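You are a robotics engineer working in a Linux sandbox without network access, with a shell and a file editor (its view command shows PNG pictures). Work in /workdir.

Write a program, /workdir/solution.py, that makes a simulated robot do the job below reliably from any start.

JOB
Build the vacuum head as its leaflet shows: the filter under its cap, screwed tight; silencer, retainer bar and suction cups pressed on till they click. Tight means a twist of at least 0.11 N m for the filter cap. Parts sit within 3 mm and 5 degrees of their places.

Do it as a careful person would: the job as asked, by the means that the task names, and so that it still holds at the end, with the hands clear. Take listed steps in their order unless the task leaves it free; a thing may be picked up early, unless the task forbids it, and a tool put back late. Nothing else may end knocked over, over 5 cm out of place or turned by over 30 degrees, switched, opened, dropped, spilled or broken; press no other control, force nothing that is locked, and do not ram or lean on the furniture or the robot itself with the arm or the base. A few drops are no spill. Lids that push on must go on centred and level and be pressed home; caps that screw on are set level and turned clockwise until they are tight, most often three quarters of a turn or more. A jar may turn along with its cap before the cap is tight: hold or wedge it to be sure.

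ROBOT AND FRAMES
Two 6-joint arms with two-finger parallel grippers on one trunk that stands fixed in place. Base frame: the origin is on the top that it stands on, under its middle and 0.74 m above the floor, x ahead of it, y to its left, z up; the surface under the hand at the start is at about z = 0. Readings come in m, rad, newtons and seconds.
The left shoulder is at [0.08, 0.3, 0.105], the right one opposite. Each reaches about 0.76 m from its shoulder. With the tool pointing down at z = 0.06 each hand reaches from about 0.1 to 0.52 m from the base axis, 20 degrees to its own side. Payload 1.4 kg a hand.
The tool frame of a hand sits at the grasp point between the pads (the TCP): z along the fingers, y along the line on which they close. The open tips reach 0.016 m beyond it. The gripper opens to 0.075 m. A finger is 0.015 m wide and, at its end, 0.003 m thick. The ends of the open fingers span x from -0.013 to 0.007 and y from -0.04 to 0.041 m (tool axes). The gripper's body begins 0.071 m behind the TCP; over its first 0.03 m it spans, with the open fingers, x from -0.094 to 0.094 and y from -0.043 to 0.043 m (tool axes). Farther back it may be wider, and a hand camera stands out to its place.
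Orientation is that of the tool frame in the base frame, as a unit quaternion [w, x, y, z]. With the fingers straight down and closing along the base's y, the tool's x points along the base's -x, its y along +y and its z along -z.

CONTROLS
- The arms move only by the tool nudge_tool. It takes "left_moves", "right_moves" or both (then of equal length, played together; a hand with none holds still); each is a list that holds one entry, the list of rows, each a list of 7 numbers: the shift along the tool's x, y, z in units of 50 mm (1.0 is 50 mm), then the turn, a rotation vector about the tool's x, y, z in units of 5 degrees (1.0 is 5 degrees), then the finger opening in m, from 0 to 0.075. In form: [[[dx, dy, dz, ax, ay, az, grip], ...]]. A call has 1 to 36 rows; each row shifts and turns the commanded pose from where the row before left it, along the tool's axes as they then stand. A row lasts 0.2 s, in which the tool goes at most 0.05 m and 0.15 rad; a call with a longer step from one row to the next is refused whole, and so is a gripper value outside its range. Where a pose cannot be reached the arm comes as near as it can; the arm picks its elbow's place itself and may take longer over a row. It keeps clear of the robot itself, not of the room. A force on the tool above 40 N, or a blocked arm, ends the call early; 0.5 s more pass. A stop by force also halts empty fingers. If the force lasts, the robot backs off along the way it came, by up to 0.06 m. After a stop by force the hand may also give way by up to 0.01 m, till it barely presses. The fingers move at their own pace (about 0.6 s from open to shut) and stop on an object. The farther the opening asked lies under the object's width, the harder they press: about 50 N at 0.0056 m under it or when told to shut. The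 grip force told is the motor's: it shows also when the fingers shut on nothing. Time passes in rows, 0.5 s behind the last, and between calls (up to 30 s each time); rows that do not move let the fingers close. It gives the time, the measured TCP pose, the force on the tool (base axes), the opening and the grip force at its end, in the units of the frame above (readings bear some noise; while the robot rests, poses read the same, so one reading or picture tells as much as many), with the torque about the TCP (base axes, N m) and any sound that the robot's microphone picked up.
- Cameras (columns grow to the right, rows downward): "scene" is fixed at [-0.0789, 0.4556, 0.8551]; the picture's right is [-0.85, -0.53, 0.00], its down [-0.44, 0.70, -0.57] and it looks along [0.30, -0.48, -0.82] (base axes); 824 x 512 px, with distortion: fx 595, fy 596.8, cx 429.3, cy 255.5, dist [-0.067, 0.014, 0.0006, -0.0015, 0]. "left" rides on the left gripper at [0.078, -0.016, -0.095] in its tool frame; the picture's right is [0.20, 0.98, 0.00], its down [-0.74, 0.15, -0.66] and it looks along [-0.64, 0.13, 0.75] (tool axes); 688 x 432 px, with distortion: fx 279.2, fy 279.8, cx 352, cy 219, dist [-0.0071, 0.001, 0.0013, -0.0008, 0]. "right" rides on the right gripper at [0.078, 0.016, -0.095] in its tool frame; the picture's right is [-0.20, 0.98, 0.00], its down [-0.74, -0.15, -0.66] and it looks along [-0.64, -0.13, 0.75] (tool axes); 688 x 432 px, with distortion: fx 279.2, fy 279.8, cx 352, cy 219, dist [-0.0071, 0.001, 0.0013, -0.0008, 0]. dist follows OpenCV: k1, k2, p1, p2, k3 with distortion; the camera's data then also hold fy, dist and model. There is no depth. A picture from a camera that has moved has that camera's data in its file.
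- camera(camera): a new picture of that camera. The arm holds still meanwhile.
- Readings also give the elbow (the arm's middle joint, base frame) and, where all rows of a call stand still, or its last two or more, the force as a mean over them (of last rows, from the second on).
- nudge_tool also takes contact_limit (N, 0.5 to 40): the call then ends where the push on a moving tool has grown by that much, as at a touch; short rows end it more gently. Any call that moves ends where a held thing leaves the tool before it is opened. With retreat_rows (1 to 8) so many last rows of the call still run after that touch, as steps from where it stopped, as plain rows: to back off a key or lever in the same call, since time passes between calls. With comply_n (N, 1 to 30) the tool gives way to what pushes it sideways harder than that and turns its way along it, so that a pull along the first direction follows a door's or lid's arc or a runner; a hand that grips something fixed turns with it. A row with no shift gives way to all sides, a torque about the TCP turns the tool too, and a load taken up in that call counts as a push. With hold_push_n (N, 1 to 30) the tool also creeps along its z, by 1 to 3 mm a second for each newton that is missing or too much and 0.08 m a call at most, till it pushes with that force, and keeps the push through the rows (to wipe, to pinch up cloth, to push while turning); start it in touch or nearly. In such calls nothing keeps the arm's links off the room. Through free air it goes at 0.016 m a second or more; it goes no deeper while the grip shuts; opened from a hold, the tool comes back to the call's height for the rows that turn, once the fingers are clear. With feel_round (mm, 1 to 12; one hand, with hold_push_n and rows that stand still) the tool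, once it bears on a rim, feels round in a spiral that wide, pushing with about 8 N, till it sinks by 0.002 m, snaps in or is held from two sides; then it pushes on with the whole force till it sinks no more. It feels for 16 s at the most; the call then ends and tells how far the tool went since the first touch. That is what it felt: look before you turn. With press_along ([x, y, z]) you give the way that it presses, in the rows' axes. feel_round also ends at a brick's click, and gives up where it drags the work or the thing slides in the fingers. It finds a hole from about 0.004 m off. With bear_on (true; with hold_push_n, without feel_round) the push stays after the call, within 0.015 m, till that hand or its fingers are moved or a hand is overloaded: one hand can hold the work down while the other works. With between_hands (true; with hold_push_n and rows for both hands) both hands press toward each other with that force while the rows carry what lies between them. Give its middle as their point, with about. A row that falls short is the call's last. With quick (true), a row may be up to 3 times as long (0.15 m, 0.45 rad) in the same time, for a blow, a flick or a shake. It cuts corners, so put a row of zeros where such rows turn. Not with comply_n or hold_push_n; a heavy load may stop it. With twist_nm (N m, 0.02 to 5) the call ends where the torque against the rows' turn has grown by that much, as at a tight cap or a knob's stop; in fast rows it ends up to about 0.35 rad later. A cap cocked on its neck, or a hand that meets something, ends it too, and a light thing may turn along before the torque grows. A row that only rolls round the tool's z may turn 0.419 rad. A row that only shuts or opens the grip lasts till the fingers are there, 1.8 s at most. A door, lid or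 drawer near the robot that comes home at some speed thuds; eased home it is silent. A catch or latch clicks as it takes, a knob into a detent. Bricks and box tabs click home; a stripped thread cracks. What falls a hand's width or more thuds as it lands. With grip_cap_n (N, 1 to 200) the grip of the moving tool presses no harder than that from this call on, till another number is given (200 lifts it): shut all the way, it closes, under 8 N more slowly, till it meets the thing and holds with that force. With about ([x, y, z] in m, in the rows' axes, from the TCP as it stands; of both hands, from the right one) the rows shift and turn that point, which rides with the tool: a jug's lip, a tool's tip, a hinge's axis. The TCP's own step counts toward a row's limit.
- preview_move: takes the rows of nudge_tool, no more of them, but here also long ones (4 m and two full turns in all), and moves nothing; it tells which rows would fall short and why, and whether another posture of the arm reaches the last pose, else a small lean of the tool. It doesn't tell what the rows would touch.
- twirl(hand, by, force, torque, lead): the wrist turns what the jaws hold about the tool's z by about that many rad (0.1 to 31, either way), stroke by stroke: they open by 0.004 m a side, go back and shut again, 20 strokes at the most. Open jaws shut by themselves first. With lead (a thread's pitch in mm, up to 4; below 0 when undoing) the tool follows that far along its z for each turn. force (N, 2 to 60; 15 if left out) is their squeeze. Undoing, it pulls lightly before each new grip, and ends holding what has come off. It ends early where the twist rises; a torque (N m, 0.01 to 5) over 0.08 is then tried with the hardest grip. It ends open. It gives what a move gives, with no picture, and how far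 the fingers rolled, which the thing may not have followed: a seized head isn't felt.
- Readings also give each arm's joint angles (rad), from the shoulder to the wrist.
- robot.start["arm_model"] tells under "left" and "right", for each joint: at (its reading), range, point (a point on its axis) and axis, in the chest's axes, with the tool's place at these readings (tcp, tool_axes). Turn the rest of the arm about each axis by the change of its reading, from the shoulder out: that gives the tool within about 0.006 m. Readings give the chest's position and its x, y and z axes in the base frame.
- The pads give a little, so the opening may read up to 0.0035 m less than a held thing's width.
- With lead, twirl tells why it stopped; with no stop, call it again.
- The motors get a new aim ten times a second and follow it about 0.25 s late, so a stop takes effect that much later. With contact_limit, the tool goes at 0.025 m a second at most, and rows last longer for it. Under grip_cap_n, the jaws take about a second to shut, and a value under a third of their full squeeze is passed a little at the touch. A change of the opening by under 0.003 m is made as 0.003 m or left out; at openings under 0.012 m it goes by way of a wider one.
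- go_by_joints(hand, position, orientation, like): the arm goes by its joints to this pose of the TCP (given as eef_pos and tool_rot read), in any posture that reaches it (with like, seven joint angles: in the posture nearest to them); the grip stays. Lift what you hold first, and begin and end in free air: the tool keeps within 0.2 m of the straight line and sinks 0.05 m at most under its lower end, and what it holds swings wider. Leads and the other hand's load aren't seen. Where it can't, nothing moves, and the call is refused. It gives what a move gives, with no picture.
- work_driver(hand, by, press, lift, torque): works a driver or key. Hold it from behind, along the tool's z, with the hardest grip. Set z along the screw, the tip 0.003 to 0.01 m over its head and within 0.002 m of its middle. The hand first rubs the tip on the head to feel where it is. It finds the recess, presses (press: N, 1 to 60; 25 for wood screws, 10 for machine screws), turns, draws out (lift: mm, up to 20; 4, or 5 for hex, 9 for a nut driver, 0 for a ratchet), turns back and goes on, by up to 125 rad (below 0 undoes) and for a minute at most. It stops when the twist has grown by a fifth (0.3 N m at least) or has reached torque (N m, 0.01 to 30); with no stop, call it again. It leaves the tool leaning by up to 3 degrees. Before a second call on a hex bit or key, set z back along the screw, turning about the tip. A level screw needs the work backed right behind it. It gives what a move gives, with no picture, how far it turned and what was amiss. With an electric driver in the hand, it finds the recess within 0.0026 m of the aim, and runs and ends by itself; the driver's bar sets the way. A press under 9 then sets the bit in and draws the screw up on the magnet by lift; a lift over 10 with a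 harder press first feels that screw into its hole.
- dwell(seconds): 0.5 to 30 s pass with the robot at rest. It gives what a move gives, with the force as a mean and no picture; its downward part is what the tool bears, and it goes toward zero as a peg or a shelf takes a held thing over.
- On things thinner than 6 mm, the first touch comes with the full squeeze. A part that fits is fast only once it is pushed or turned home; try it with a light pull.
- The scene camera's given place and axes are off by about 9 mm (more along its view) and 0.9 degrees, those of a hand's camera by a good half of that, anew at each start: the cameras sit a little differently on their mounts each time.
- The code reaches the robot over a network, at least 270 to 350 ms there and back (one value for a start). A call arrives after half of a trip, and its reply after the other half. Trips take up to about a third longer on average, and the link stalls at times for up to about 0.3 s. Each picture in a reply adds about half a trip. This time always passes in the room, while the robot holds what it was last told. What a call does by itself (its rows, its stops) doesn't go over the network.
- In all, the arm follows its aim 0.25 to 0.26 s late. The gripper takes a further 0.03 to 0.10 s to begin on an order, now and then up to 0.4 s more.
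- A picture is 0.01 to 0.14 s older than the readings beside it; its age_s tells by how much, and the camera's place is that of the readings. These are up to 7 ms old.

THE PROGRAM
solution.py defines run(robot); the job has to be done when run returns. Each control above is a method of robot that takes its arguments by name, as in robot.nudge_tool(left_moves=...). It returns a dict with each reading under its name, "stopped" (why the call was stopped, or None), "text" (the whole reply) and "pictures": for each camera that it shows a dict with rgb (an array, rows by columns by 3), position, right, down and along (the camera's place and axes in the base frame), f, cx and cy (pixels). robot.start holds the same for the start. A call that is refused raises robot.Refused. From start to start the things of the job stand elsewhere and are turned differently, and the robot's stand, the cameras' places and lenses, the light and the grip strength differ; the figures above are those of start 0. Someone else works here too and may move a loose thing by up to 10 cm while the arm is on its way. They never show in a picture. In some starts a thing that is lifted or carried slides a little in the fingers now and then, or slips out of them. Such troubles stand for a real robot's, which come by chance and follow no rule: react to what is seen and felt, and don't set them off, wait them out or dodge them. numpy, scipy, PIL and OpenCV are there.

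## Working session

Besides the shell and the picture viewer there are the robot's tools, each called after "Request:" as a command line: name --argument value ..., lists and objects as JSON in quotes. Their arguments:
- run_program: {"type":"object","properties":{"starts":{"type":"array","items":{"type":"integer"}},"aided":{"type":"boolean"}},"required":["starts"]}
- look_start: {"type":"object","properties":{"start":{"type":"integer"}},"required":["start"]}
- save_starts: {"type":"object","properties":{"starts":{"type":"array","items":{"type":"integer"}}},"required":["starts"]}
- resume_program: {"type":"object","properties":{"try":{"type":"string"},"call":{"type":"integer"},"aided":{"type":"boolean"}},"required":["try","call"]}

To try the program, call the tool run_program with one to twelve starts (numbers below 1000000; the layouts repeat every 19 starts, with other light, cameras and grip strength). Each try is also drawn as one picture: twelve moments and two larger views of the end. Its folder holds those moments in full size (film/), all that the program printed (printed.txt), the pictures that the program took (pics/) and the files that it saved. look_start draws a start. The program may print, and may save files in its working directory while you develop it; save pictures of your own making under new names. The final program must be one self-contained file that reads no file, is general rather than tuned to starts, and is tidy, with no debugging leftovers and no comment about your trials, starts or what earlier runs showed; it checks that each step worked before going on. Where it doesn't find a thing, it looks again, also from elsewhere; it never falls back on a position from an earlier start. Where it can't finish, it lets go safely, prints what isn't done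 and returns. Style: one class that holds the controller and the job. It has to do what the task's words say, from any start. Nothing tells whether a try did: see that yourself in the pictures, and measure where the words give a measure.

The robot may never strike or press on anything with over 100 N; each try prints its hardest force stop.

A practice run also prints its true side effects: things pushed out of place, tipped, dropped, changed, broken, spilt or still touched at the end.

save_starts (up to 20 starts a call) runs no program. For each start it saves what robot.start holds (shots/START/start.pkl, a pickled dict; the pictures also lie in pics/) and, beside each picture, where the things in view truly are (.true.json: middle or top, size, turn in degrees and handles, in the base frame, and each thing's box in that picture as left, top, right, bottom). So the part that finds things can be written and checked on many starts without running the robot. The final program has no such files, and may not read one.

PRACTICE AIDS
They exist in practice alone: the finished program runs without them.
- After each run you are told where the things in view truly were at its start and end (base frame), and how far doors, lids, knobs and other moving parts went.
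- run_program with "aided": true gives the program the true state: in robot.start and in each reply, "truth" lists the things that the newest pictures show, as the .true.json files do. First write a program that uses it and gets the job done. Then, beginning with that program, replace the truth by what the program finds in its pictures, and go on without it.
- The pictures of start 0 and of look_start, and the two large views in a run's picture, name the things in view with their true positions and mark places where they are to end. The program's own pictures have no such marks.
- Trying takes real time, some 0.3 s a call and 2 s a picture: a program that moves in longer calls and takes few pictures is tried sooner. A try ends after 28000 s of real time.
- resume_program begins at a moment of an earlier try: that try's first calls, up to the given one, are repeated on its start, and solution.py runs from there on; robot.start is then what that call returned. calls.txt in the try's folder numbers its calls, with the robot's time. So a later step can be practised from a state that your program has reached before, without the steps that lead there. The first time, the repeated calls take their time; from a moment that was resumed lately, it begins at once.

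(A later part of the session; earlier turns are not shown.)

```bash
cd /workdir; ls; wc -l src/*.py; cat build.py; cat dev.py
```

```text
__pycache__
ba.py
build.py
dev.py
kin.py
mont.py
pics
runs
shots
solution.py
src
start0
survey.txt
t1.py
t2.py
t3.py
t4.py
t5.py
t6.py
t7.py
tmp
vh.py
vis0.py
  178 src/a_geom.py
  154 src/b_vision.py
   92 src/c_hand.py
   73 src/d_body.py
  294 src/m_ctrl.py
  791 total
import glob
open('/workdir/vh.py','w').write(''.join(open(f).read() for f in sorted(glob.glob('/workdir/src/*.py'))).rstrip()+'\n')
"""development helpers: logging wrapper around robot"""
import numpy as np, pickle, time
from kin import *
np.set_printoptions(precision=4,suppress=True,linewidth=200)
class Log:
    def __init__(s,robot):
        s.r=robot; s.log=[('start',{},s.strip(robot.start))]; s.start=robot.start; s.Refused=robot.Refused; s.last=dict(robot.start)
    def strip(s,r):
        r=dict(r); r['pictures']={k:dict(v) for k,v in r.get('pictures',{}).items()}
        return r
    def __getattr__(s,name):
        f=getattr(s.r,name)
        def call(**k):
            r=f(**k); s.log.append((name,k,s.strip(r)))
            if 'left_eef_pos' in r: s.last=r
            return r
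        return call
    def save(s): pickle.dump(s.log,open('log.pkl','wb'))
def go(robot,h,p,R,say=True):
    try:
        r=robot.go_by_joints(hand=h,position=list(map(float,p)),orientation=R2q(R))
        if say: print('GO',h,np.round(p,3),(np.array(r[h+'_eef_pos'])-p)*1000,np.degrees(Rot.from_matrix(R.T@q2R(r[h+'_tool_rot'])).as_rotvec()).round(1),r['time'],r['stopped'])
        return r
    except robot.Refused as e: print('refused',h,p,e)
def pose(r,h): return np.array(r[h+'_eef_pos']),q2R(r[h+'_tool_rot'])
_out=open('out.txt','a') if __import__('os').getcwd().startswith('/workdir/runs') else None
def say(*a): print(*a,file=_out,flush=True)
```

```bash
cd /workdir; cat src/a_geom.py src/b_vision.py
```

```text
"""Builds the vacuum head: filter, cap, silencer, four stems, retainer bar, four suction cups.

Poses are 4x4 matrices. The world is the base frame with the table top at z = 0. The arms' readings are
calibrated against pictures of the body, and parts are located by fitting their outlines to the pictures.
"""
from functools import lru_cache
from itertools import product
from types import SimpleNamespace as Record

import cv2
import numpy as np
from scipy.spatial import ConvexHull
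from scipy.spatial.transform import Rotation

MM = 0.001
DEG = np.pi / 180
UP = np.array([0.0, 0.0, 1.0])
SIDE = {"left": 1, "right": -1}
OTHER = {"left": "right", "right": "left"}


# ---------------------------------------------------------------- geometry

def unit(vector):
    return vector / np.maximum(np.linalg.norm(vector, axis=-1, keepdims=True), 1e-12)


def shift(x=0.0, y=0.0, z=0.0):
    """The pose, or stack of poses, of a translation."""
    offset = np.stack(np.broadcast_arrays(x, y, z), -1)
    pose = np.tile(np.eye(4), offset.shape[:-1] + (1, 1))
    pose[..., :3, 3] = offset
    return pose


def turn(axis, angle):
    """The pose, or stack of poses, of a rotation about the axis 'x', 'y' or 'z'."""
    i, j = {"x": (1, 2), "y": (2, 0), "z": (0, 1)}[axis]
    pose = np.tile(np.eye(4), np.shape(angle) + (1, 1))
    pose[..., i, i] = pose[..., j, j] = np.cos(angle)
    pose[..., j, i] = np.sin(angle)
    pose[..., i, j] = -np.sin(angle)
    return pose


def to_pose(step):
    """The pose of a shift and a rotation vector, given as six numbers."""
    step = np.asarray(step, float)
    pose = shift(step[..., 0], step[..., 1], step[..., 2])
    pose[..., :3, :3] = Rotation.from_rotvec(step[..., 3:]).as_matrix()
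    return pose


def to_step(pose):
    """The shift and rotation vector of a pose, as six numbers."""
    return np.concatenate([pose[..., :3, 3], Rotation.from_matrix(pose[..., :3, :3]).as_rotvec()], -1)


def inverse(pose):
    return np.linalg.inv(pose)


def apply(pose, points):
    """Carries points by a pose, or by each of a stack of poses."""
    return np.asarray(points) @ np.swapaxes(pose[..., :3, :3], -1, -2) + (
        pose[:3, 3] if pose.ndim == 2 else pose[..., None, :3, 3])


def axis_pose(point, axis):
    """A pose at the point with its z along the axis."""
    z = unit(np.asarray(axis, float))
    x = unit(np.cross([0.0, 1.0, 0.0] if abs(z[2]) > 0.9 else UP, z))
    pose = shift(*point)
    pose[:3, :3] = np.c_[x, np.cross(z, x), z]
    return pose


def between(start, end, count):
    """So many evenly spaced poses on the straight way from start to end, the end among them."""
    shares = np.arange(1, count + 1)[:, None] / count
    return start @ to_pose(shares * to_step(inverse(start) @ end))


def angle_between(a, b):
    return np.arccos(np.clip(np.sum(unit(a) * unit(b), -1), -1, 1))


def hull(points):
    """The convex solid round the points, as rows (normal, offset) of its faces."""
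    return np.unique(ConvexHull(points).equations.round(6), axis=0)


def corners(xs, ys, zs):
    return np.array(list(product(xs, ys, zs)), float)


def prism(radius, low, high, x=0.0, y=0.0):
    """The corners of an upright many-sided prism round a cylinder."""
    angles = np.arange(10) * np.pi / 5
    ring = radius / np.cos(np.pi / 10) * np.c_[np.cos(angles), np.sin(angles)] + [x, y]
    return np.array([[*point, z] for point in ring for z in (low, high)])


def placed(pose, solid):
    return solid @ inverse(pose)


def distance_to(solid, points):
    """A lower bound of the points' distances from a solid; below zero inside it."""
    return (points @ solid[:, :3].T + solid[:, 3]).max(-1)


def hidden(points, eye, solids):
    """Which points have one of the solids between them and the eye."""
    covered = np.zeros(len(points), bool)
    for solid in solids:
        near, far = points @ solid[:, :3].T + solid[:, 3], solid[:, :3] @ eye + solid[:, 3]
        cross = near / np.where(near == far, 1e-12, near - far)
        enter = np.where(near > 0, np.where(far > 0, 1.0, cross), 0.0).max(1)
        leave = np.where(far > 0, np.where(near > 0, 0.0, cross), 1.0).min(1)
        covered |= enter < leave
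    return covered


# ---------------------------------------------------------------- arm

SHOULDER = (0.06, 0.3, 0.105)
SHOULDER_OFFSET, UPPER_ARM, FOREARM, FOREARM_BEND, WRIST = 0.02, 0.264, 0.2523, 0.2405, 0.074
WRIST_TO_TCP = shift(0.044, 0.0, 0.1662)
JOINT_LOW = np.array([-2.0, -1.53, 0.04, -1.53, -1.53, -2.05])
JOINT_HIGH = np.array([2.0, 2.05, 3.05, 1.53, 1.53, 2.05])


def arm_frames(hand, joints):
    """The frames of shoulder, elbow, forearm's end, wrist and tool for (stacks of) six joint angles."""
    q = np.moveaxis(np.asarray(joints), -1, 0)
    shoulder = (shift(SHOULDER[0], SHOULDER[1] * SIDE[hand], SHOULDER[2]) @ turn("z", q[0])
                @ shift(SHOULDER_OFFSET) @ turn("y", q[1]))
    elbow = shoulder @ shift(z=UPPER_ARM) @ turn("y", q[2] - FOREARM_BEND)
    end = elbow @ shift(z=FOREARM) @ turn("y", q[3] + FOREARM_BEND)
    wrist = end @ shift(z=WRIST) @ turn("x", q[4])
    return shoulder, elbow, end, wrist, wrist @ turn("z", q[5]) @ WRIST_TO_TCP


def arm_joints(hand, tool):
    """The joint angles for (stacks of) tool poses, and how far they stay inside their ranges."""
    wrist = tool @ inverse(WRIST_TO_TCP)
    x, y, z = np.moveaxis(wrist[..., :3, 3] - np.multiply(SHOULDER, [1, SIDE[hand], 1]), -1, 0)
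    swing = np.arctan2(y, x)
    axes = turn("z", -swing) @ wrist
    pitch = (np.arctan2(axes[..., 0, 2], axes[..., 2, 2]) + np.pi / 2) % (2 * np.pi) - np.pi / 2
    out, up = np.hypot(x, y) - SHOULDER_OFFSET - WRIST * np.sin(pitch), z - WRIST * np.cos(pitch)
    cosine = (out ** 2 + up ** 2 - UPPER_ARM ** 2 - FOREARM ** 2) / (2 * UPPER_ARM * FOREARM)
    bend = np.arccos(np.clip(cosine, -1, 1))
    lean = np.arctan2(out, up) - np.arctan2(FOREARM * np.sin(bend), UPPER_ARM + FOREARM * np.cos(bend))
    joints = np.stack([swing, lean, bend + FOREARM_BEND, pitch - lean - bend - FOREARM_BEND,
                       -np.arcsin(np.clip(axes[..., 1, 2], -1, 1)),
                       np.arctan2(axes[..., 1, 0], axes[..., 1, 1])], -1)
    slack = np.minimum(joints - JOINT_LOW, JOINT_HIGH - joints).min(-1)
    return joints, np.minimum(np.minimum(slack, 3 * (0.95 - cosine)), 5 * (np.hypot(x, y) - 0.07))


def true_tool(hand, joints, errors):
    """Where the tool truly is, given the errors of the joints' zeros, stiffness, arm's stand and hand."""
    shoulder, elbow, end, wrist, tool = arm_frames(hand, joints)
    weights = [(elbow, 1.2), (end, 0.9), (wrist, 0.4), (tool @ shift(-0.04, 0, -0.12), 0.7)]
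    load = np.zeros(np.shape(joints))
    for k, (frame, axis) in enumerate([(shoulder, 1), (elbow, 1), (end, 1), (wrist, 0)]):
        lever = sum(mass * (place[..., :3, 3] - frame[..., :3, 3]) for place, mass in weights[k:])
        load[..., k + 1] = -9.81 * np.cross(frame[..., :3, axis], lever)[..., 2]
    stand = shift(SHOULDER[0], SHOULDER[1] * SIDE[hand])
    bent = arm_frames(hand, joints + errors[:6] + errors[6:12] * load)[-1]
    return stand @ to_pose(errors[12:18]) @ inverse(stand) @ bent @ to_pose(errors[18:])


ARM_ERROR_SPREAD = np.r_[[0.03] * 6, 1e-6, 0.002, 0.003, 0.01, 0.02, 1e-6,
                         [0.006] * 3, [0.01] * 3, [0.0007] * 3, [0.005] * 3]


# ---------------------------------------------------------------- pictures

ANY, DARK, BRIGHT = np.zeros(3), np.full(3, -0.33), np.full(3, 0.33)
BRASS, BLUE = np.array([0.45, 0.15, -0.6]), np.array([-0.55, 0.0, 0.55])
GREEN, ORANGE = np.array([-0.45, 0.8, -0.35]), np.array([0.6, -0.3, -0.3])


def make_view(picture):
    """A picture with its lens data and the camera's pose as read."""
    axes = np.array([picture["right"], picture["down"], picture["along"]], float).T
    pose = shift(*picture["position"])
    pose[:3, :3] = Rotation.from_matrix(axes).as_matrix()
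    return Record(rgb=cv2.GaussianBlur(np.asarray(picture["rgb"], np.float32), (0, 0), 0.6), pose=pose,
                  focal=np.array([picture["f"], picture.get("fy", picture["f"])]),
                  centre=np.array([picture["cx"], picture["cy"]]),
                  dist=np.array(picture.get("dist", np.zeros(5)), float), blockers=[])


def project(view, points):
    """The pixels of world points; those behind or far beside the camera land outside the picture."""
    local = (points - view.pose[:3, 3]) @ view.pose[:3, :3]
    depth = np.maximum(local[..., 2], 1e-3)
    x, y = np.clip(local[..., 0] / depth, -2, 2), np.clip(local[..., 1] / depth, -2, 2)
    k1, k2, p1, p2, k3 = view.dist
    r = x * x + y * y
    gain = 1 + r * (k1 + r * (k2 + r * k3))
    return view.centre + view.focal * np.stack([x * gain + 2 * p1 * x * y + p2 * (r + 2 * x * x),
                                                y * gain + p1 * (r + 2 * y * y) + 2 * p2 * x * y], -1)


def inside(view, pixels, border=3):
    return np.all((pixels > border) & (pixels < np.array(view.rgb.shape[1::-1]) - 1 - border), -1)


def sample(image, pixels, how=cv2.INTER_LINEAR):
    """The image's values at a two-dimensional array of pixels."""
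    return cv2.remap(image, pixels.astype(np.float32), None, how, borderMode=cv2.BORDER_REPLICATE)


def circle_edge(x, y, z, radius, count):
    """Points, tangents and outward directions of a level circle."""
    angles = (np.arange(count) + 0.5) * 2 * np.pi / count
    outward = np.c_[np.cos(angles), np.sin(angles), np.zeros(count)]
    return np.array([x, y, z]) + radius * outward, np.cross(UP, outward), outward


def box_edge(xs, ys, z, spacing):
    """Points, tangents and outward directions of a level rectangle."""
    loop = corners(xs, ys, [z])[[0, 2, 3, 1, 0]]
    points, tangents = [], []
    for start, end in zip(loop, loop[1:]):
        count = max(2, int(np.linalg.norm(end - start) / spacing))
        points.append(np.linspace(start, end, count + 2)[1:-1])
        tangents.append(np.tile(unit(end - start), (count, 1)))
    return np.vstack(points), np.vstack(tangents), np.cross(np.vstack(tangents), UP)


def edge_model(edges, solids=()):
    """Joins (edge, look, side) entries; side 1 keeps the edge where it faces the eye, -1 where it faces away."""
    points, tangents, outward = (np.vstack([edge[k] for edge, _, _ in edges]) for k in range(3))
    looks = np.vstack([np.tile(look, (len(edge[0]), 1)) for edge, look, _ in edges])
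    sides = np.concatenate([np.full(len(edge[0]), side) for edge, _, side in edges])

    def outline(eye):
        facing = np.sum(unit(eye - points) * outward, 1)
        keep = ((sides == 0) | (sides * facing > 0.08)) & ~hidden(points, eye, solids)
        normals = np.cross(points - eye, tangents)
        normals *= np.sign(np.sum(normals * outward, 1))[:, None]
        return points[keep], normals[keep], looks[keep]

    return outline


def visible_outline(view, outline, pose):
    """The outline's points that the view can show: (points, pixels, picture normals, pixel gradients, looks)."""
    local = inverse(view.pose) @ pose
    points, normals, looks = outline(inverse(local)[:3, 3])
    world = apply(pose, points)
    pixels = project(view, world)
    keep = inside(view, pixels, 5) & ~hidden(world, view.pose[:3, 3], view.blockers)
    across = (normals @ local[:3, :3].T)[:, :2]
    length = np.maximum(np.linalg.norm(across, axis=1), 1e-12)
    slopes = normals * (view.focal[0] / (length * np.maximum(apply(local, points)[:, 2], 1e-3)))[:, None]
    return points[keep], pixels[keep], unit(across)[keep], slopes[keep], looks[keep]


def contrast(inner, outer, looks):
    """How clearly the colour changes from inner to outer in the way that the looks expect, from 0 to 1."""
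    change = np.log(inner + 12) - np.log(outer + 12)
    expected = np.where(looks.any(-1), np.sum(change * looks, -1), np.abs(change).mean(-1))
    return np.clip(expected / 0.2, 0, 1)


def find_edges(view, pixels, across, looks, reach):
    """Seeks an edge along each normal; gives the offsets in pixels and the edges' clearness."""
    steps = np.arange(-reach - 2, reach + 2.1, 0.5)
    line = pixels[:, None] + steps[:, None] * across[:, None]
    along = 0.8 * across[:, None, ::-1] * [1, -1]
    colours = np.maximum(sum(sample(view.rgb, line + k * along, cv2.INTER_CUBIC) for k in (-1, 0, 1)) / 3, 0)
    slope = np.linalg.norm(colours[:, 4:-2] - colours[:, 2:-4], axis=2)
    before, peak, after = slope[:, :-2], slope[:, 1:-1], slope[:, 2:]
    clear = contrast(colours[:, 1:-7], colours[:, 7:-1], looks[:, None]) * ((peak >= before) & (peak > after))
    offsets = steps[4:-4] + 0.25 * (after - before) / np.maximum(2 * peak - before - after, 1e-6)
    merit = clear * peak ** 0.3 * np.exp(-0.5 * (steps[4:-4] / reach) ** 2)
    best = np.arange(len(pixels)), merit.argmax(1)
    return np.clip(offsets[best], -reach, reach), np.where(clear[best] > 0.2, clear[best], 0.0)


def fit_outline(views, outline, guess, spread, reaches, start=None):
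    """Fits a thing's pose to its edges in the views; spread is the guess's uncertainty in the thing's axes.

    The result has the pose, the information that the pictures gave on it, the share of the outline that
    was found (quality) and the number of its points in view (count).
    """
    pose = guess if start is None else start
    prior = np.diag(np.r_[np.asarray(spread, float), 0.25] ** -2.0)
    result = Record(pose=pose, information=np.zeros((6, 6)), quality=0.0, count=0)
    for reach in reaches:
        rows, offsets, clear = [], [], []
        for view in views:
            points, pixels, across, slopes, looks = visible_outline(view, outline, pose)
            if len(points):
                rows.append(np.c_[slopes, np.cross(points, slopes), np.ones(len(points))])
                found = find_edges(view, pixels, across, looks, reach)
                offsets.append(found[0])
                clear.append(found[1])
        if not rows:
            break
        rows, offsets, clear = np.vstack(rows), np.concatenate(offsets), np.concatenate(clear)
        drift, step = np.r_[to_step(inverse(guess) @ pose), 0.0], np.zeros(7)
        for scale in np.geomspace(reach, max(0.4, reach / 6), 6):
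            weights = clear / (1 + ((offsets - rows @ step) / scale) ** 2) ** 2 / max(0.7, reach / 3) ** 2
            information = rows.T @ (weights[:, None] * rows)
            step = np.linalg.solve(information + prior, rows.T @ (weights * offsets) - prior @ drift)
        pose = pose @ to_pose(step[:6])
        halo = information[:6, 6]
        result = Record(pose=pose, count=len(rows),
                        information=information[:6, :6] - np.outer(halo, halo) / (information + prior)[6, 6],
                        quality=float(np.mean((clear > 0) & (np.abs(offsets - rows @ step) < 0.9))))
    return result


def slide_onto_edges(view, outline, pose, reach):
    """Shifts a pose across the view, by up to reach pixels, to where its outline meets most edges."""
    points, pixels, across, _, looks = visible_outline(view, outline, pose)
    if len(points) < 10:
        return pose
    moves = corners(np.arange(-reach, reach + 1, 1.5), np.arange(-reach, reach + 1, 1.5), [0])[:, :2]
    spots = pixels + moves[:, None]
    scores = contrast(sample(view.rgb, spots - 2.5 * across), sample(view.rgb, spots + 2.5 * across), looks).sum(1)
    depth = apply(inverse(view.pose) @ pose, points)[:, 2].mean()
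    return shift(*view.pose[:3, :2] @ (moves[scores.argmax()] / view.focal * depth)) @ pose
```

```bash
cd /workdir; cat src/c_hand.py src/d_body.py
```

```text
# ---------------------------------------------------------------- hand

FULL_OPENING = 0.075
MOUNT = {"left": to_pose([0.078, -0.0163, -0.0945, -0.5995, -0.4879, 1.3045]),
         "right": to_pose([0.078, 0.0163, -0.0945, -0.514, -0.6327, 1.6896])}
FINGER_BACK = MM * np.array([(6.3, 3.3, 11.4), (6.3, 5.3, 0.5), (6.5, 7.9, -13.7), (6.5, 14.7, -29.8),
                             (6.7, 19.3, -41.4), (6.3, 22.8, -48.6)])
FINGER_SLOPE = MM * np.array([(2.1, 0.1, 15.7), (-5, 0.1, 15.5), (-17.3, 0.1, 1.6), (-26.2, 0.7, -8.2),
                              (-39, 1.5, -22.7), (-51, 2.3, -36.1)])
FINGER_SECTIONS = MM * np.array([(-5, 3, 2.5, 16), (-9, 6.5, 3.5, 11), (-31, 6.5, 8, -14), (-76, 6.5, 25, -60),
                                 (-90, 6.5, 25, -76)])  # least x, greatest x, thickness, z
FINGERTIP = 0.016


def finger_outline(opening):
    edges = []
    for side, (line, outward) in product((1, -1), ((FINGER_BACK, 1), (FINGER_SLOPE, -1))):
        line = (line + [0, opening / 2, 0]) * [1, side, 1]
        for start, end in zip(line, line[1:]):
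            edge = (np.linspace(start, end, 11)[1::2], np.tile(unit(end - start), (5, 1)),
                    np.tile([0, side * outward, 0.3], (5, 1)))
            edges.append((edge, DARK, 0))
    return edge_model(edges)


def beads(start, end, radius, spacing):
    """A row of balls (x, y, z, radius) from start to end."""
    count = int(np.linalg.norm(np.subtract(end, start)) / spacing) + 2
    return np.c_[np.linspace(start, end, count), np.full(count, radius)]


@lru_cache(maxsize=None)
def hand_shape(hand, opening_mm):
    """The hand in the tool frame: convex solids, and balls along its edges."""
    solids, balls = [], []
    for side in (1, -1):
        rings = [corners([low, high], [opening_mm * MM / 2, opening_mm * MM / 2 + thick], [z]) * [1, side, 1]
                 for low, high, thick, z in FINGER_SECTIONS]
        for first, second, spacing in zip(rings, rings[1:], (0.01, 0.007, 0.016, 0.02)):
            balls += [beads(a, b, 0.0, spacing)[:-1] for a, b in zip(first, second)]
        balls += [beads(rings[-1][k], rings[-1][k + 2], 0.0, 0.025) for k in (0, 1)]
        solids += [hull(np.vstack(rings[:3])), hull(np.vstack(rings[2:]))]
    palm = corners([-0.094, 0.007], [-0.048, 0.048], [-0.105, -0.071])
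    solids += [hull(palm), hull(prism(0.036, -0.2, -0.1, x=-0.044))]
    balls += [beads(palm[k], palm[k + step], 0.0, 0.025) for k, step in ((1, 2), (5, 2), (0, 2), (4, 2))]
    balls += [beads((-0.044, 0, -0.125), (-0.044, 0, -0.17), 0.036, 0.03)]
    camera = MOUNT[hand][:3, 3] - 0.008 * MOUNT[hand][:3, 2]
    return Record(solids=solids, edges=np.vstack(balls),
                  camera=np.vstack([[*camera, 0.019], beads(camera, (-0.02, 0, -0.13), 0.009, 0.018)[1:]]))


def move_balls(pose, balls):
    centres = apply(pose, balls[:, :3])
    return np.concatenate([centres, np.broadcast_to(balls[:, 3:], centres.shape[:-1] + (1,))], -1)


def link_balls(hand, joints):
    """Balls that cover the arm's links, for (stacks of) joint angles."""
    shoulder, elbow, end, _, _ = arm_frames(hand, joints)
    return np.concatenate([move_balls(shoulder, beads((0, 0, 0.1), (0, 0, UPPER_ARM), 0.05, 0.06)),
                           move_balls(elbow, beads((0, 0, 0.05), (0, 0, FOREARM), 0.045, 0.06)),
                           move_balls(end, np.array([[0, 0, WRIST, 0.04], [-0.05, 0, WRIST, 0.04]]))], -2)


def ball_gap(first, second):
    """The least gap between each of a stack of ball sets and one other set."""
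    squares = ((first[..., :3] ** 2).sum(-1)[..., None] + (second[:, :3] ** 2).sum(-1)
               - 2 * first[..., :3] @ second[:, :3].T)
    return (np.sqrt(np.maximum(squares, 0)) - first[..., 3:] - second[:, 3]).min((-1, -2))


def solid_gap(balls, solids):
    """The least gap between each of a stack of ball sets and the solids."""
    return np.min([(distance_to(solid, balls[..., :3]) - balls[..., 3]).min(-1) for solid in solids], 0)


def hand_pose(point, heading, pitch):
    """The tool at a point, its fingers leaning by pitch from straight down toward the compass heading."""
    return shift(*point) @ turn("z", heading) @ turn("y", np.pi - pitch)


def row_size(start, end, stride):
    """The step between two poses, as a share of what one row may cover."""
    step = to_step(inverse(start) @ end)
    return max(np.linalg.norm(step[:3]) / stride, np.linalg.norm(step[3:]) / min(0.135, 6 * stride))


FIXTURES = np.vstack([beads((0.06, 0.3, 0.03), (0.06, 0.3, 0.12), 0.055, 0.04),
                      beads((0.06, -0.3, 0.03), (0.06, -0.3, 0.12), 0.055, 0.04),
                      beads((0.0, 0.0, 0.03), (0.0, 0.0, 0.3), 0.065, 0.06)])


# ---------------------------------------------------------------- body and boards

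TOP = 0.065
STEM_HOLES = [(x * MM, -0.031) for x in (-42, -14, 14, 42)]
SILENCER_HOLE, COLLAR = (0.040, 0.031), (-0.036, 0.031)
PADS = [(-0.0667, -0.0557), (0.0557, 0.0667)]
PAD_YS, PAD_TOP, COLLAR_TOP = (-0.0445, -0.0177), 0.0695, 0.077
BODY_SOLIDS = [hull(corners([-0.085, 0.085], [-0.07, 0.07], [-0.01, 0.012])),
               hull(corners([-0.07, 0.07], [-0.055, 0.055], [0, TOP])), hull(prism(0.0127, 0.06, COLLAR_TOP, *COLLAR)),
               *[hull(corners(xs, PAD_YS, [0.06, PAD_TOP])) for xs in PADS]]
BODY_OUTLINE = edge_model(
    [(box_edge((-0.0702, 0.0702), (-0.0552, 0.0552), TOP, 0.004), ANY, 0),
     (box_edge((-0.0702, 0.0702), (-0.0552, 0.0552), 0.0255, 0.007), BRIGHT, 1),
     (box_edge((-0.085, 0.085), (-0.07, 0.07), 0.0108, 0.006), DARK, -1),
     *[(circle_edge(*hole, TOP, 0.0052, 14), DARK, 0) for hole in STEM_HOLES],
     (circle_edge(*SILENCER_HOLE, TOP, 0.0061, 16), DARK, 0),
     (circle_edge(*COLLAR, COLLAR_TOP, 0.01265, 28), BRASS, -1), (circle_edge(*COLLAR, TOP, 0.01265, 28), BRASS, 1),
     (circle_edge(*COLLAR, COLLAR_TOP, 0.00925, 20), DARK, 0),
     *[(box_edge(xs, PAD_YS, z, 0.004), DARK, side) for xs in PADS for z, side in ((PAD_TOP, -1), (TOP, 1))]],
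    [hull(corners([-0.0695, 0.0695], [-0.0545, 0.0545], [0.027, 0.0645])), hull(prism(0.0115, 0.06, 0.0765, *COLLAR)),
     *[hull(corners(np.add(xs, [MM, -MM]), np.add(PAD_YS, [MM, -MM]), [0.06, 0.069])) for xs in PADS]])

CELL = 0.002
GRID = np.stack(np.meshgrid(np.arange(0.04, 0.58, CELL), np.arange(-0.62, 0.62, CELL), indexing="ij"), -1)


def level_picture(view, height):
    """The view laid out on the grid at that height, and where on it the view sees well."""
    points = np.dstack([GRID, np.full(GRID.shape[:2], height)])
    pixels = project(view, points)
    eye = view.pose[:3, 3]
    coarse = points[::2, ::2]
    covered = hidden(coarse.reshape(-1, 3), eye, view.blockers).reshape(coarse.shape[:2]).astype(np.uint8)
    covered = cv2.resize(cv2.dilate(covered, np.ones((3, 3))), GRID.shape[1::-1], interpolation=cv2.INTER_NEAREST)
    return sample(view.rgb, pixels), inside(view, pixels) & (covered == 0) & (unit(eye - points)[..., 2] > 0.3)


def best_placements(score_at, angles, count):
    """The best level poses for a score map that depends on the angle, each well apart from the better ones."""
    peaks = []
    for angle in angles:
        scores = score_at(angle)
        cell = np.unravel_index(scores.argmax(), scores.shape)
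        peaks.append((scores[cell], shift(*GRID[cell]) @ turn("z", angle)))
    chosen = []
    for _, pose in sorted(peaks, key=lambda peak: -peak[0]):
        if all(np.linalg.norm(to_step(inverse(other) @ pose) * [1, 1, 1, 0, 0, 0.1]) > 0.015 for other in chosen):
            chosen.append(pose)
    return chosen[:count]


def gathered(image, spots, angle):
    """For each cell, the sum of the image at the spots turned by the angle round it."""
    offsets = np.rint(np.asarray(spots) @ turn("z", angle)[:2, :2].T / CELL).astype(int)
    return sum(np.roll(image, -offset, (0, 1)) for offset in offsets)


def body_guesses(view):
    """Level poses at which the pattern of the body's top shows in a view."""
    rgb, seen = level_picture(view, TOP + 0.003)
    logs = np.log(rgb + 12)
    light = logs.mean(2)
    spots = np.clip(cv2.morphologyEx(light, cv2.MORPH_BLACKHAT, np.ones((11, 11))) / 0.5, 0, 1) * seen
    plain = cv2.blur(np.where(seen, 0.3 - spots - (light < np.median(light[seen]) - 0.3), 0), (3, 3))
    spots = cv2.blur(cv2.dilate(spots, np.ones((3, 3))), (3, 3))
    colour = logs @ BRASS
    brass = cv2.blur(np.clip((colour - np.median(colour[seen])) / 0.3, 0, 1) * seen, (9, 9))
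    marks = STEM_HOLES + [SILENCER_HOLE] + [(np.mean(xs), y) for xs in PADS for y in (-0.039, -0.023)]
    blank = [(x, y) for x in (-0.045, -0.015, 0.015, 0.045) for y in (-0.012, 0.006)] + [(0, 0.03), (0.015, 0.04)]
    return best_placements(lambda angle: gathered(spots, marks, angle) + gathered(plain, blank, angle)
                           + 4 * gathered(brass, [COLLAR], angle), np.arange(0, 360, 4) * DEG, 4)
```

```bash
cd /workdir; cat src/m_ctrl.py; cat solution.py
```

```text
# ---------------------------------------------------------------- the controller and the job

class VacuumHeadBuilder:
    """Drives both arms, keeps a model of the bench up to date and builds the vacuum head."""

    def __init__(self, robot):
        self.robot = robot
        self.reading = robot.start
        self.random = np.random.default_rng(0)
        self.command = {hand: self.read_pose(hand) for hand in SIDE}
        self.grip = dict.fromkeys(SIDE, FULL_OPENING)
        self.squeeze = dict.fromkeys(SIDE)
        self.held = dict.fromkeys(SIDE)
        self.mount = dict(MOUNT)
        self.errors = {hand: np.zeros(len(ARM_ERROR_SPREAD)) for hand in SIDE}
        self.sounds = []
        self.views, self.sightings, self.body_places = [], [], []
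        self.leaflets = None
        self.boards, self.cloth, self.parts = [], [], []

    # ------------------------------------------------------------ state of the arms

    def read_pose(self, hand):
        pose = shift(*self.reading[hand + "_eef_pos"])
        pose[:3, :3] = Rotation.from_quat(np.roll(self.reading[hand + "_tool_rot"], -1)).as_matrix()
        return pose

    def opening(self, hand):
        return self.reading[hand + "_gripper_width"]

    def force(self, hand):
        return np.array(self.reading.get(hand + "_mean force", self.reading[hand + "_ft_force"]), float)

    def corrected(self, hand, pose):
        """The true pose of the tool for a pose as the arm reads it."""
        return true_tool(hand, arm_joints(hand, pose)[0], self.errors[hand])

    def as_read(self, hand, pose):
        """The pose that the arm reads when the tool truly has this one."""
        read = pose
        for _ in range(4):
            read = read @ inverse(self.corrected(hand, read)) @ pose
        return read

    def tool(self, hand):
        """Where the tool was last sent."""
        return self.corrected(hand, self.command[hand])

    def felt_tool(self, hand):
        """Where the tool has got to by the readings."""
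        return self.corrected(hand, self.read_pose(hand))

    def slack(self, hand, poses):
        """How far the joints stay inside their ranges at true poses."""
        near = poses @ inverse(self.corrected(hand, poses)) @ poses
        return np.minimum(arm_joints(hand, near)[1], arm_joints(hand, poses)[1] + 0.15)

    @property
    def body(self):
        return self.body_places[-1]

    # ------------------------------------------------------------ keeping clear

    def part_pose(self, part):
        if part.hand:
            return self.tool(part.hand) @ part.pose
        return self.body @ part.pose if part.mounted else part.pose

    def arm_balls(self, hand):
        tool, shape = self.tool(hand), hand_shape(hand, round(self.opening(hand) / MM))
        return np.vstack([move_balls(tool, shape.edges), move_balls(tool, shape.camera),
                          link_balls(hand, arm_joints(hand, tool)[0])])

    def obstacles(self, without=()):
        """The things on the bench, as solids and balls."""
        solids = [np.array([[0.0, 0.0, 1.0, 0.0]]), *self.cloth]
        balls = [FIXTURES]
        if self.leaflets is not None:
            solids.append(self.leaflets)
        if self.body_places:
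            solids += [placed(self.body, solid) for solid in BODY_SOLIDS]
        for board in self.boards:
            solids += [placed(board.pose, solid) for solid in board.kind.solids]
            balls.append(move_balls(board.pose, board.kind.balls))
        balls += [move_balls(self.part_pose(part), part.kind.balls) for part in self.parts
                  if not part.hand and not any(part is other for other in without)]
        return Record(solids=solids, balls=np.vstack(balls))

    def clearance(self, hand, poses, opening, bench, load=None, other=None):
        """For a stack of tool poses, the least gap from the hand and its load to the bench and the other arm."""
        shape = hand_shape(hand, round(opening / MM))
        rounded = shape.camera if load is None else np.vstack([shape.camera, load])
        gaps = []
        for chunk in np.array_split(poses, len(poses) // 100 + 1):
            edges, balls = move_balls(chunk, shape.edges), move_balls(chunk, rounded)
            links = link_balls(hand, arm_joints(hand, chunk)[0])
            found = [solid_gap(np.concatenate([edges, balls, links], 1), bench.solids), ball_gap(balls, bench.balls),
                     solid_gap(move_balls(inverse(chunk), bench.balls), shape.solids)]
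            if other is not None:
                found += [ball_gap(np.concatenate([balls, links], 1), other) - 0.012,
                          solid_gap(move_balls(inverse(chunk), other), shape.solids) - 0.012]
            gaps.append(np.min(found, 0))
        return np.concatenate(gaps)

    def load_balls(self, hand):
        part = self.held[hand]
        return None if part is None else move_balls(part.pose, part.kind.balls)

    def other_balls(self, hand):
        other = OTHER[hand]
        load = self.load_balls(other)
        return np.vstack([self.arm_balls(other)] + ([] if load is None else [move_balls(self.tool(other), load)]))

    def route(self, hand, goal):
        """A free way to the goal, as a stack of tool poses, or None."""
        bench, load, other = self.obstacles(), self.load_balls(hand), self.other_balls(hand)
        ends = np.array([self.tool(hand), goal])
        start, end = arm_joints(hand, ends)[0]
        end_gaps = self.clearance(hand, ends, self.opening(hand), bench, load, other)

        def leg(first, second):
            count = int(np.abs((second - first) * [2.5, 2.5, 2.5, 1.5, 1.2, 1]).max() / 0.06) + 2
            return np.linspace(first, second, count)[1:]

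        def free(joints):
            poses = arm_frames(hand, joints)[-1]
            away = np.abs(joints[:, None] - [start, end]).max(2)
            needed = np.minimum((end_gaps - 0.002 + 0.06 * away).min(1), 0.018)
            gaps = self.clearance(hand, poses, self.opening(hand), bench, load, other)
            return (gaps >= needed).all() and (self.slack(hand, poses) > -0.03).all()

        def raised(joints, amount):
            lifted = joints - amount * np.array([0, 0.25, 0.1, 0, 0, 0]) + self.random.normal(0, 0.12 * amount, 6)
            return np.clip(lifted, JOINT_LOW + 0.1, JOINT_HIGH - 0.1)

        for attempt in range(120):
            amount = 0.3 + attempt / 40
            stops = [[], [raised((start + end) / 2, amount)], [raised(start, amount), raised(end, amount)]][
                attempt and 1 + attempt % 2]
            stops = [start, *stops, end]
            joints = np.vstack([leg(a, b) for a, b in zip(stops, stops[1:])])
            if free(joints[1::4] if len(joints) > 8 else joints) and free(joints):
                return arm_frames(hand, joints)[-1]
        return None

    # ------------------------------------------------------------ moving

    def take_reply(self, reply):
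        self.reading = reply
        self.sounds += [line for line in reply["text"].splitlines() if "sound" in line or "heard" in line]
        return reply

    def send(self, hand, targets, grips=None, **options):
        """Moves through poses as the arm reads them, one row each; tells why it was stopped, if it was."""
        grips = np.broadcast_to(self.grip[hand] if grips is None else grips, len(targets))
        for first in range(0, len(targets), 36):
            chunk = np.concatenate([[self.command[hand]], targets[first:first + 36]])
            rows = np.c_[to_step(inverse(chunk[:-1]) @ chunk[1:]) / np.repeat([0.05, 5 * DEG], 3),
                         grips[first:first + 36]]
            reply = self.take_reply(self.robot.nudge_tool(**{hand + "_moves": [rows.tolist()]}, **options))
            self.grip[hand] = float(rows[-1, 6])
            self.command[hand] = self.read_pose(hand) if reply["stopped"] else chunk[-1]
            if reply["stopped"]:
                return reply["stopped"]
        return None

    def follow(self, hand, poses, stride=0.04, rest=1, **options):
        """Moves along true poses in rows of at most stride metres, then rests for some rows."""
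        targets, last = [], self.command[hand]
        fine = []
        for target in self.as_read(hand, np.asarray(poses)):
            fine += list(between(fine[-1] if fine else last, target, 1 + int(4 * row_size(
                fine[-1] if fine else last, target, stride))))
        for here, following in zip(fine, fine[1:]):
            if row_size(last, following, stride) > 1:
                targets.append(here)
                last = here
        return self.send(hand, np.array(targets + [fine[-1]] * (1 + rest)), **options)

    def slide(self, hand, goal, stride=0.012, **options):
        """Moves straight to a true pose."""
        return self.follow(hand, between(self.tool(hand), goal, 4), stride, **options)

    def travel(self, hand, goal):
        """Moves to a true pose round whatever is in the way; tells whether it got there."""
        way = self.route(hand, goal)
        return way is not None and not self.follow(hand, way)

    def set_grip(self, hand, opening, squeeze=None):
        options = {} if squeeze in (None, self.squeeze[hand]) else {"grip_cap_n": squeeze}
        self.squeeze[hand] = squeeze or self.squeeze[hand]
        self.send(hand, np.array([self.command[hand]] * 2), min(opening, FULL_OPENING), **options)

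    # ------------------------------------------------------------ looking and calibrating

    def photograph(self, hand):
        view = make_view(self.robot.camera(camera=hand)["pictures"][hand])
        view.hand, view.opening = hand, self.opening(hand)
        view.joints = arm_joints(hand, view.pose @ inverse(MOUNT[hand]))[0]
        view.other = self.command[OTHER[hand]], self.opening(OTHER[hand])
        view.fix = np.eye(4)
        self.locate(view)
        return view

    def locate(self, view):
        """Brings a view's camera pose and the hands that block it in line with the calibration."""
        view.tool = true_tool(view.hand, view.joints, self.errors[view.hand]) @ view.fix
        view.pose = view.tool @ self.mount[view.hand]
        other = OTHER[view.hand]
        other_tool = self.corrected(other, view.other[0])
        view.hands = [placed(view.tool, solid) - [0, 0, 0, 0.001]
                      for solid in hand_shape(view.hand, round(view.opening / MM)).solids[:5]]
        view.hands += [placed(other_tool, solid) - [0, 0, 0, 0.002]
                       for solid in hand_shape(other, round(view.other[1] / MM)).solids]
        view.blockers = view.hands

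    def fit_mount(self, hand, views):
        """Finds how the camera sits on the hand from the outline of the fingers."""
        fixed = [Record(**{**vars(view), "pose": MOUNT[hand], "blockers": []}) for view in views]
        outline, guess = finger_outline(views[0].opening), np.eye(4)
        starts = [guess] + [slide_onto_edges(view, outline, guess, 30) for view in fixed[:3]]
        fits = [fit_outline(fixed, outline, guess, [0.006] * 3 + [0.005] * 3, (16, 10, 6, 4, 3, 2, 2), start)
                for start in starts]
        self.mount[hand] = inverse(max(fits, key=lambda fit: fit.quality).pose) @ MOUNT[hand]

    def track_body(self, view):
        """Fits the body in a view, starting from where it is thought to be."""
        settled = sum(sighting.hand == view.hand for sighting in self.sightings) >= 4
        if settled:
            fit = fit_outline([view], BODY_OUTLINE, self.body, [0.004] * 3 + [0.015] * 3, (4, 3, 2, 2))
            if fit.quality > 0.65:
                return fit
        start = slide_onto_edges(view, BODY_OUTLINE, self.body, 12 if settled else 36)
        return fit_outline([view], BODY_OUTLINE, self.body, [0.012] * 3 + [0.05] * 3, (9, 6, 4, 3, 2, 2), start)

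    def search_body(self, view):
        """Seeks the body anywhere in a view."""
        fits = [fit_outline([view], BODY_OUTLINE, shift(z=z) @ guess, [0.012] * 3 + [0.06] * 3, (12, 9, 6, 4, 3, 2))
                for guess in body_guesses(view) for z in (0, -0.012, 0.012)]
        return max(fits, key=lambda fit: fit.quality * (fit.count > 150))

    def note_sighting(self, view, fit):
        """Keeps a good fit of the body as a measurement for the calibration."""
        if fit.quality < 0.65 or fit.count < 90:
            return False
        relative = inverse(view.pose) @ fit.pose
        lever = inverse(fit.pose) @ view.tool[:, 3]
        carry = np.eye(6)
        carry[:3, 3:] = -np.cross(lever[:3], np.eye(3))
        covariance = (np.linalg.inv(fit.information + np.eye(6))
                      + carry @ np.diag(np.repeat([0.0004, 0.002], 3) ** 2) @ carry.T)
        self.sightings.append(Record(hand=view.hand, joints=view.joints, relative=relative,
                                     place=len(self.body_places) - 1,
                                     whiten=np.linalg.cholesky(np.linalg.inv(covariance)).T))
        return True

    def calibrate(self):
        """Solves for the errors of both arms and the place of the body from all sightings."""
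        size = len(ARM_ERROR_SPREAD)
        groups = [(k, hand, [s for s in self.sightings if s.hand == hand]) for k, hand in enumerate(SIDE)]
        groups = [(k, hand, np.array([s.joints for s in seen]), inverse(np.array([s.relative for s in seen])),
                   np.array([s.whiten for s in seen]), [s.place for s in seen]) for k, hand, seen in groups if seen]

        def bodies(x):
            east, north, yaw = x[2 * size:].reshape(-1, 3).T * 0.01
            return np.array(self.body_places) @ shift(east, north) @ turn("z", yaw)

        def misfits(x):
            found = []
            for k, hand, joints, measured, whiten, places in groups:
                cameras = true_tool(hand, joints, x[k * size:(k + 1) * size] * ARM_ERROR_SPREAD) @ self.mount[hand]
                found.append(np.einsum("nij,nj->ni", whiten, to_step(measured @ inverse(cameras) @ bodies(x)[places])))
            return np.vstack(found)

        x = np.r_[np.concatenate([self.errors[hand] / ARM_ERROR_SPREAD for hand in SIDE]),
                  np.zeros(3 * len(self.body_places))]
        prior = np.r_[np.ones(2 * size), np.full(3 * len(self.body_places), 1e-4)]
        for _ in range(2):
            misfit = misfits(x)
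            slopes = np.stack([(misfits(x + 1e-4 * step) - misfit) / 1e-4 for step in np.eye(len(x))], -1)
            weights = np.ones(len(misfit))
            for _ in range(4):
                weighted = slopes * weights[:, None, None]
                step = -np.linalg.solve(np.einsum("nij,nik->jk", weighted, slopes) + np.diag(prior),
                                        np.einsum("nij,ni->j", weighted, misfit) + prior * x)
                weights = 1 / (1 + ((misfit + slopes @ step) ** 2).sum(1) / 25)
            x = x + step
        self.body_places = list(bodies(x))
        for k, hand in enumerate(SIDE):
            self.errors[hand] = x[k * size:(k + 1) * size] * ARM_ERROR_SPREAD
        for view in self.views:
            self.locate(view)

import sys; sys.path.insert(0,'/workdir')
from dev import *
def run(robot):
    robot=Log(robot); st=robot.start
    def nud(h,rows,**k):
        p0,R0=pose(robot.last,h); t0=robot.last['time']
        r=robot.nudge_tool(**{h+'_moves':[[list(map(float,x)) for x in rows]]},**k); p,R=pose(r,h)
        say('cmd',(np.sum(rows,0)[:6]*[50,50,50,5,5,5]).round(1),'got',(R0.T@(p-p0)*1000).round(1),np.degrees(Rot.from_matrix(R0.T@R).as_rotvec()).round(1),'F',r[h+'_ft_force'],r[h+'_ft_torque'],'w',r[h+'_gripper_width'],r[h+'_gripper_force'],'dt %.1f'%(r['time']-t0),r['stopped'])
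        return r
    for h in ('left','right'):
        sg=1 if h=='left' else -1
        go(robot,h,np.array([0.40,0.2*sg,0.25]),ori(-10*sg,40),False)
        for w in (0.075,0.06,0.045,0.03,0.018,0.0,0.075):
            nud(h,[[0,0,0,0,0,0,w]]*3); robot.camera(camera=h)
    go(robot,'right',np.array([0.30,-0.10,0.22]),ori(80,40),False)
    for p,R in (([0.33,0.08,0.15],ori(-30,15)),([0.33,0.08,0.15],ori(-30,15,60)),([0.33,0.08,0.15],ori(-30,15,-60)),([0.33,0.08,0.15],ori(-30,15,110))):
        go(robot,'left',np.array(p),R,False); robot.camera(camera='right')
    h='right'; g=0.075
    go(robot,h,np.array([0.33,-0.2,0.13]),ori(10,15),False)
    for i in range(3): nud(h,[[0,0,0,0,0,0,g]])
    for ax in range(3):
        for d in (1,1,1,1,-1,-1,-1,-1,-1,3,3,-3,-3,10,-10):
            row=[0]*6+[g]; row[ax]=d/50; nud(h,[row])
    for i in range(3):
        nud(h,[[0,0,0.5,0,0,0,g]]*3); nud(h,[[0,0,-0.5,0,0,0,g]]*3)
    robot.save()
```

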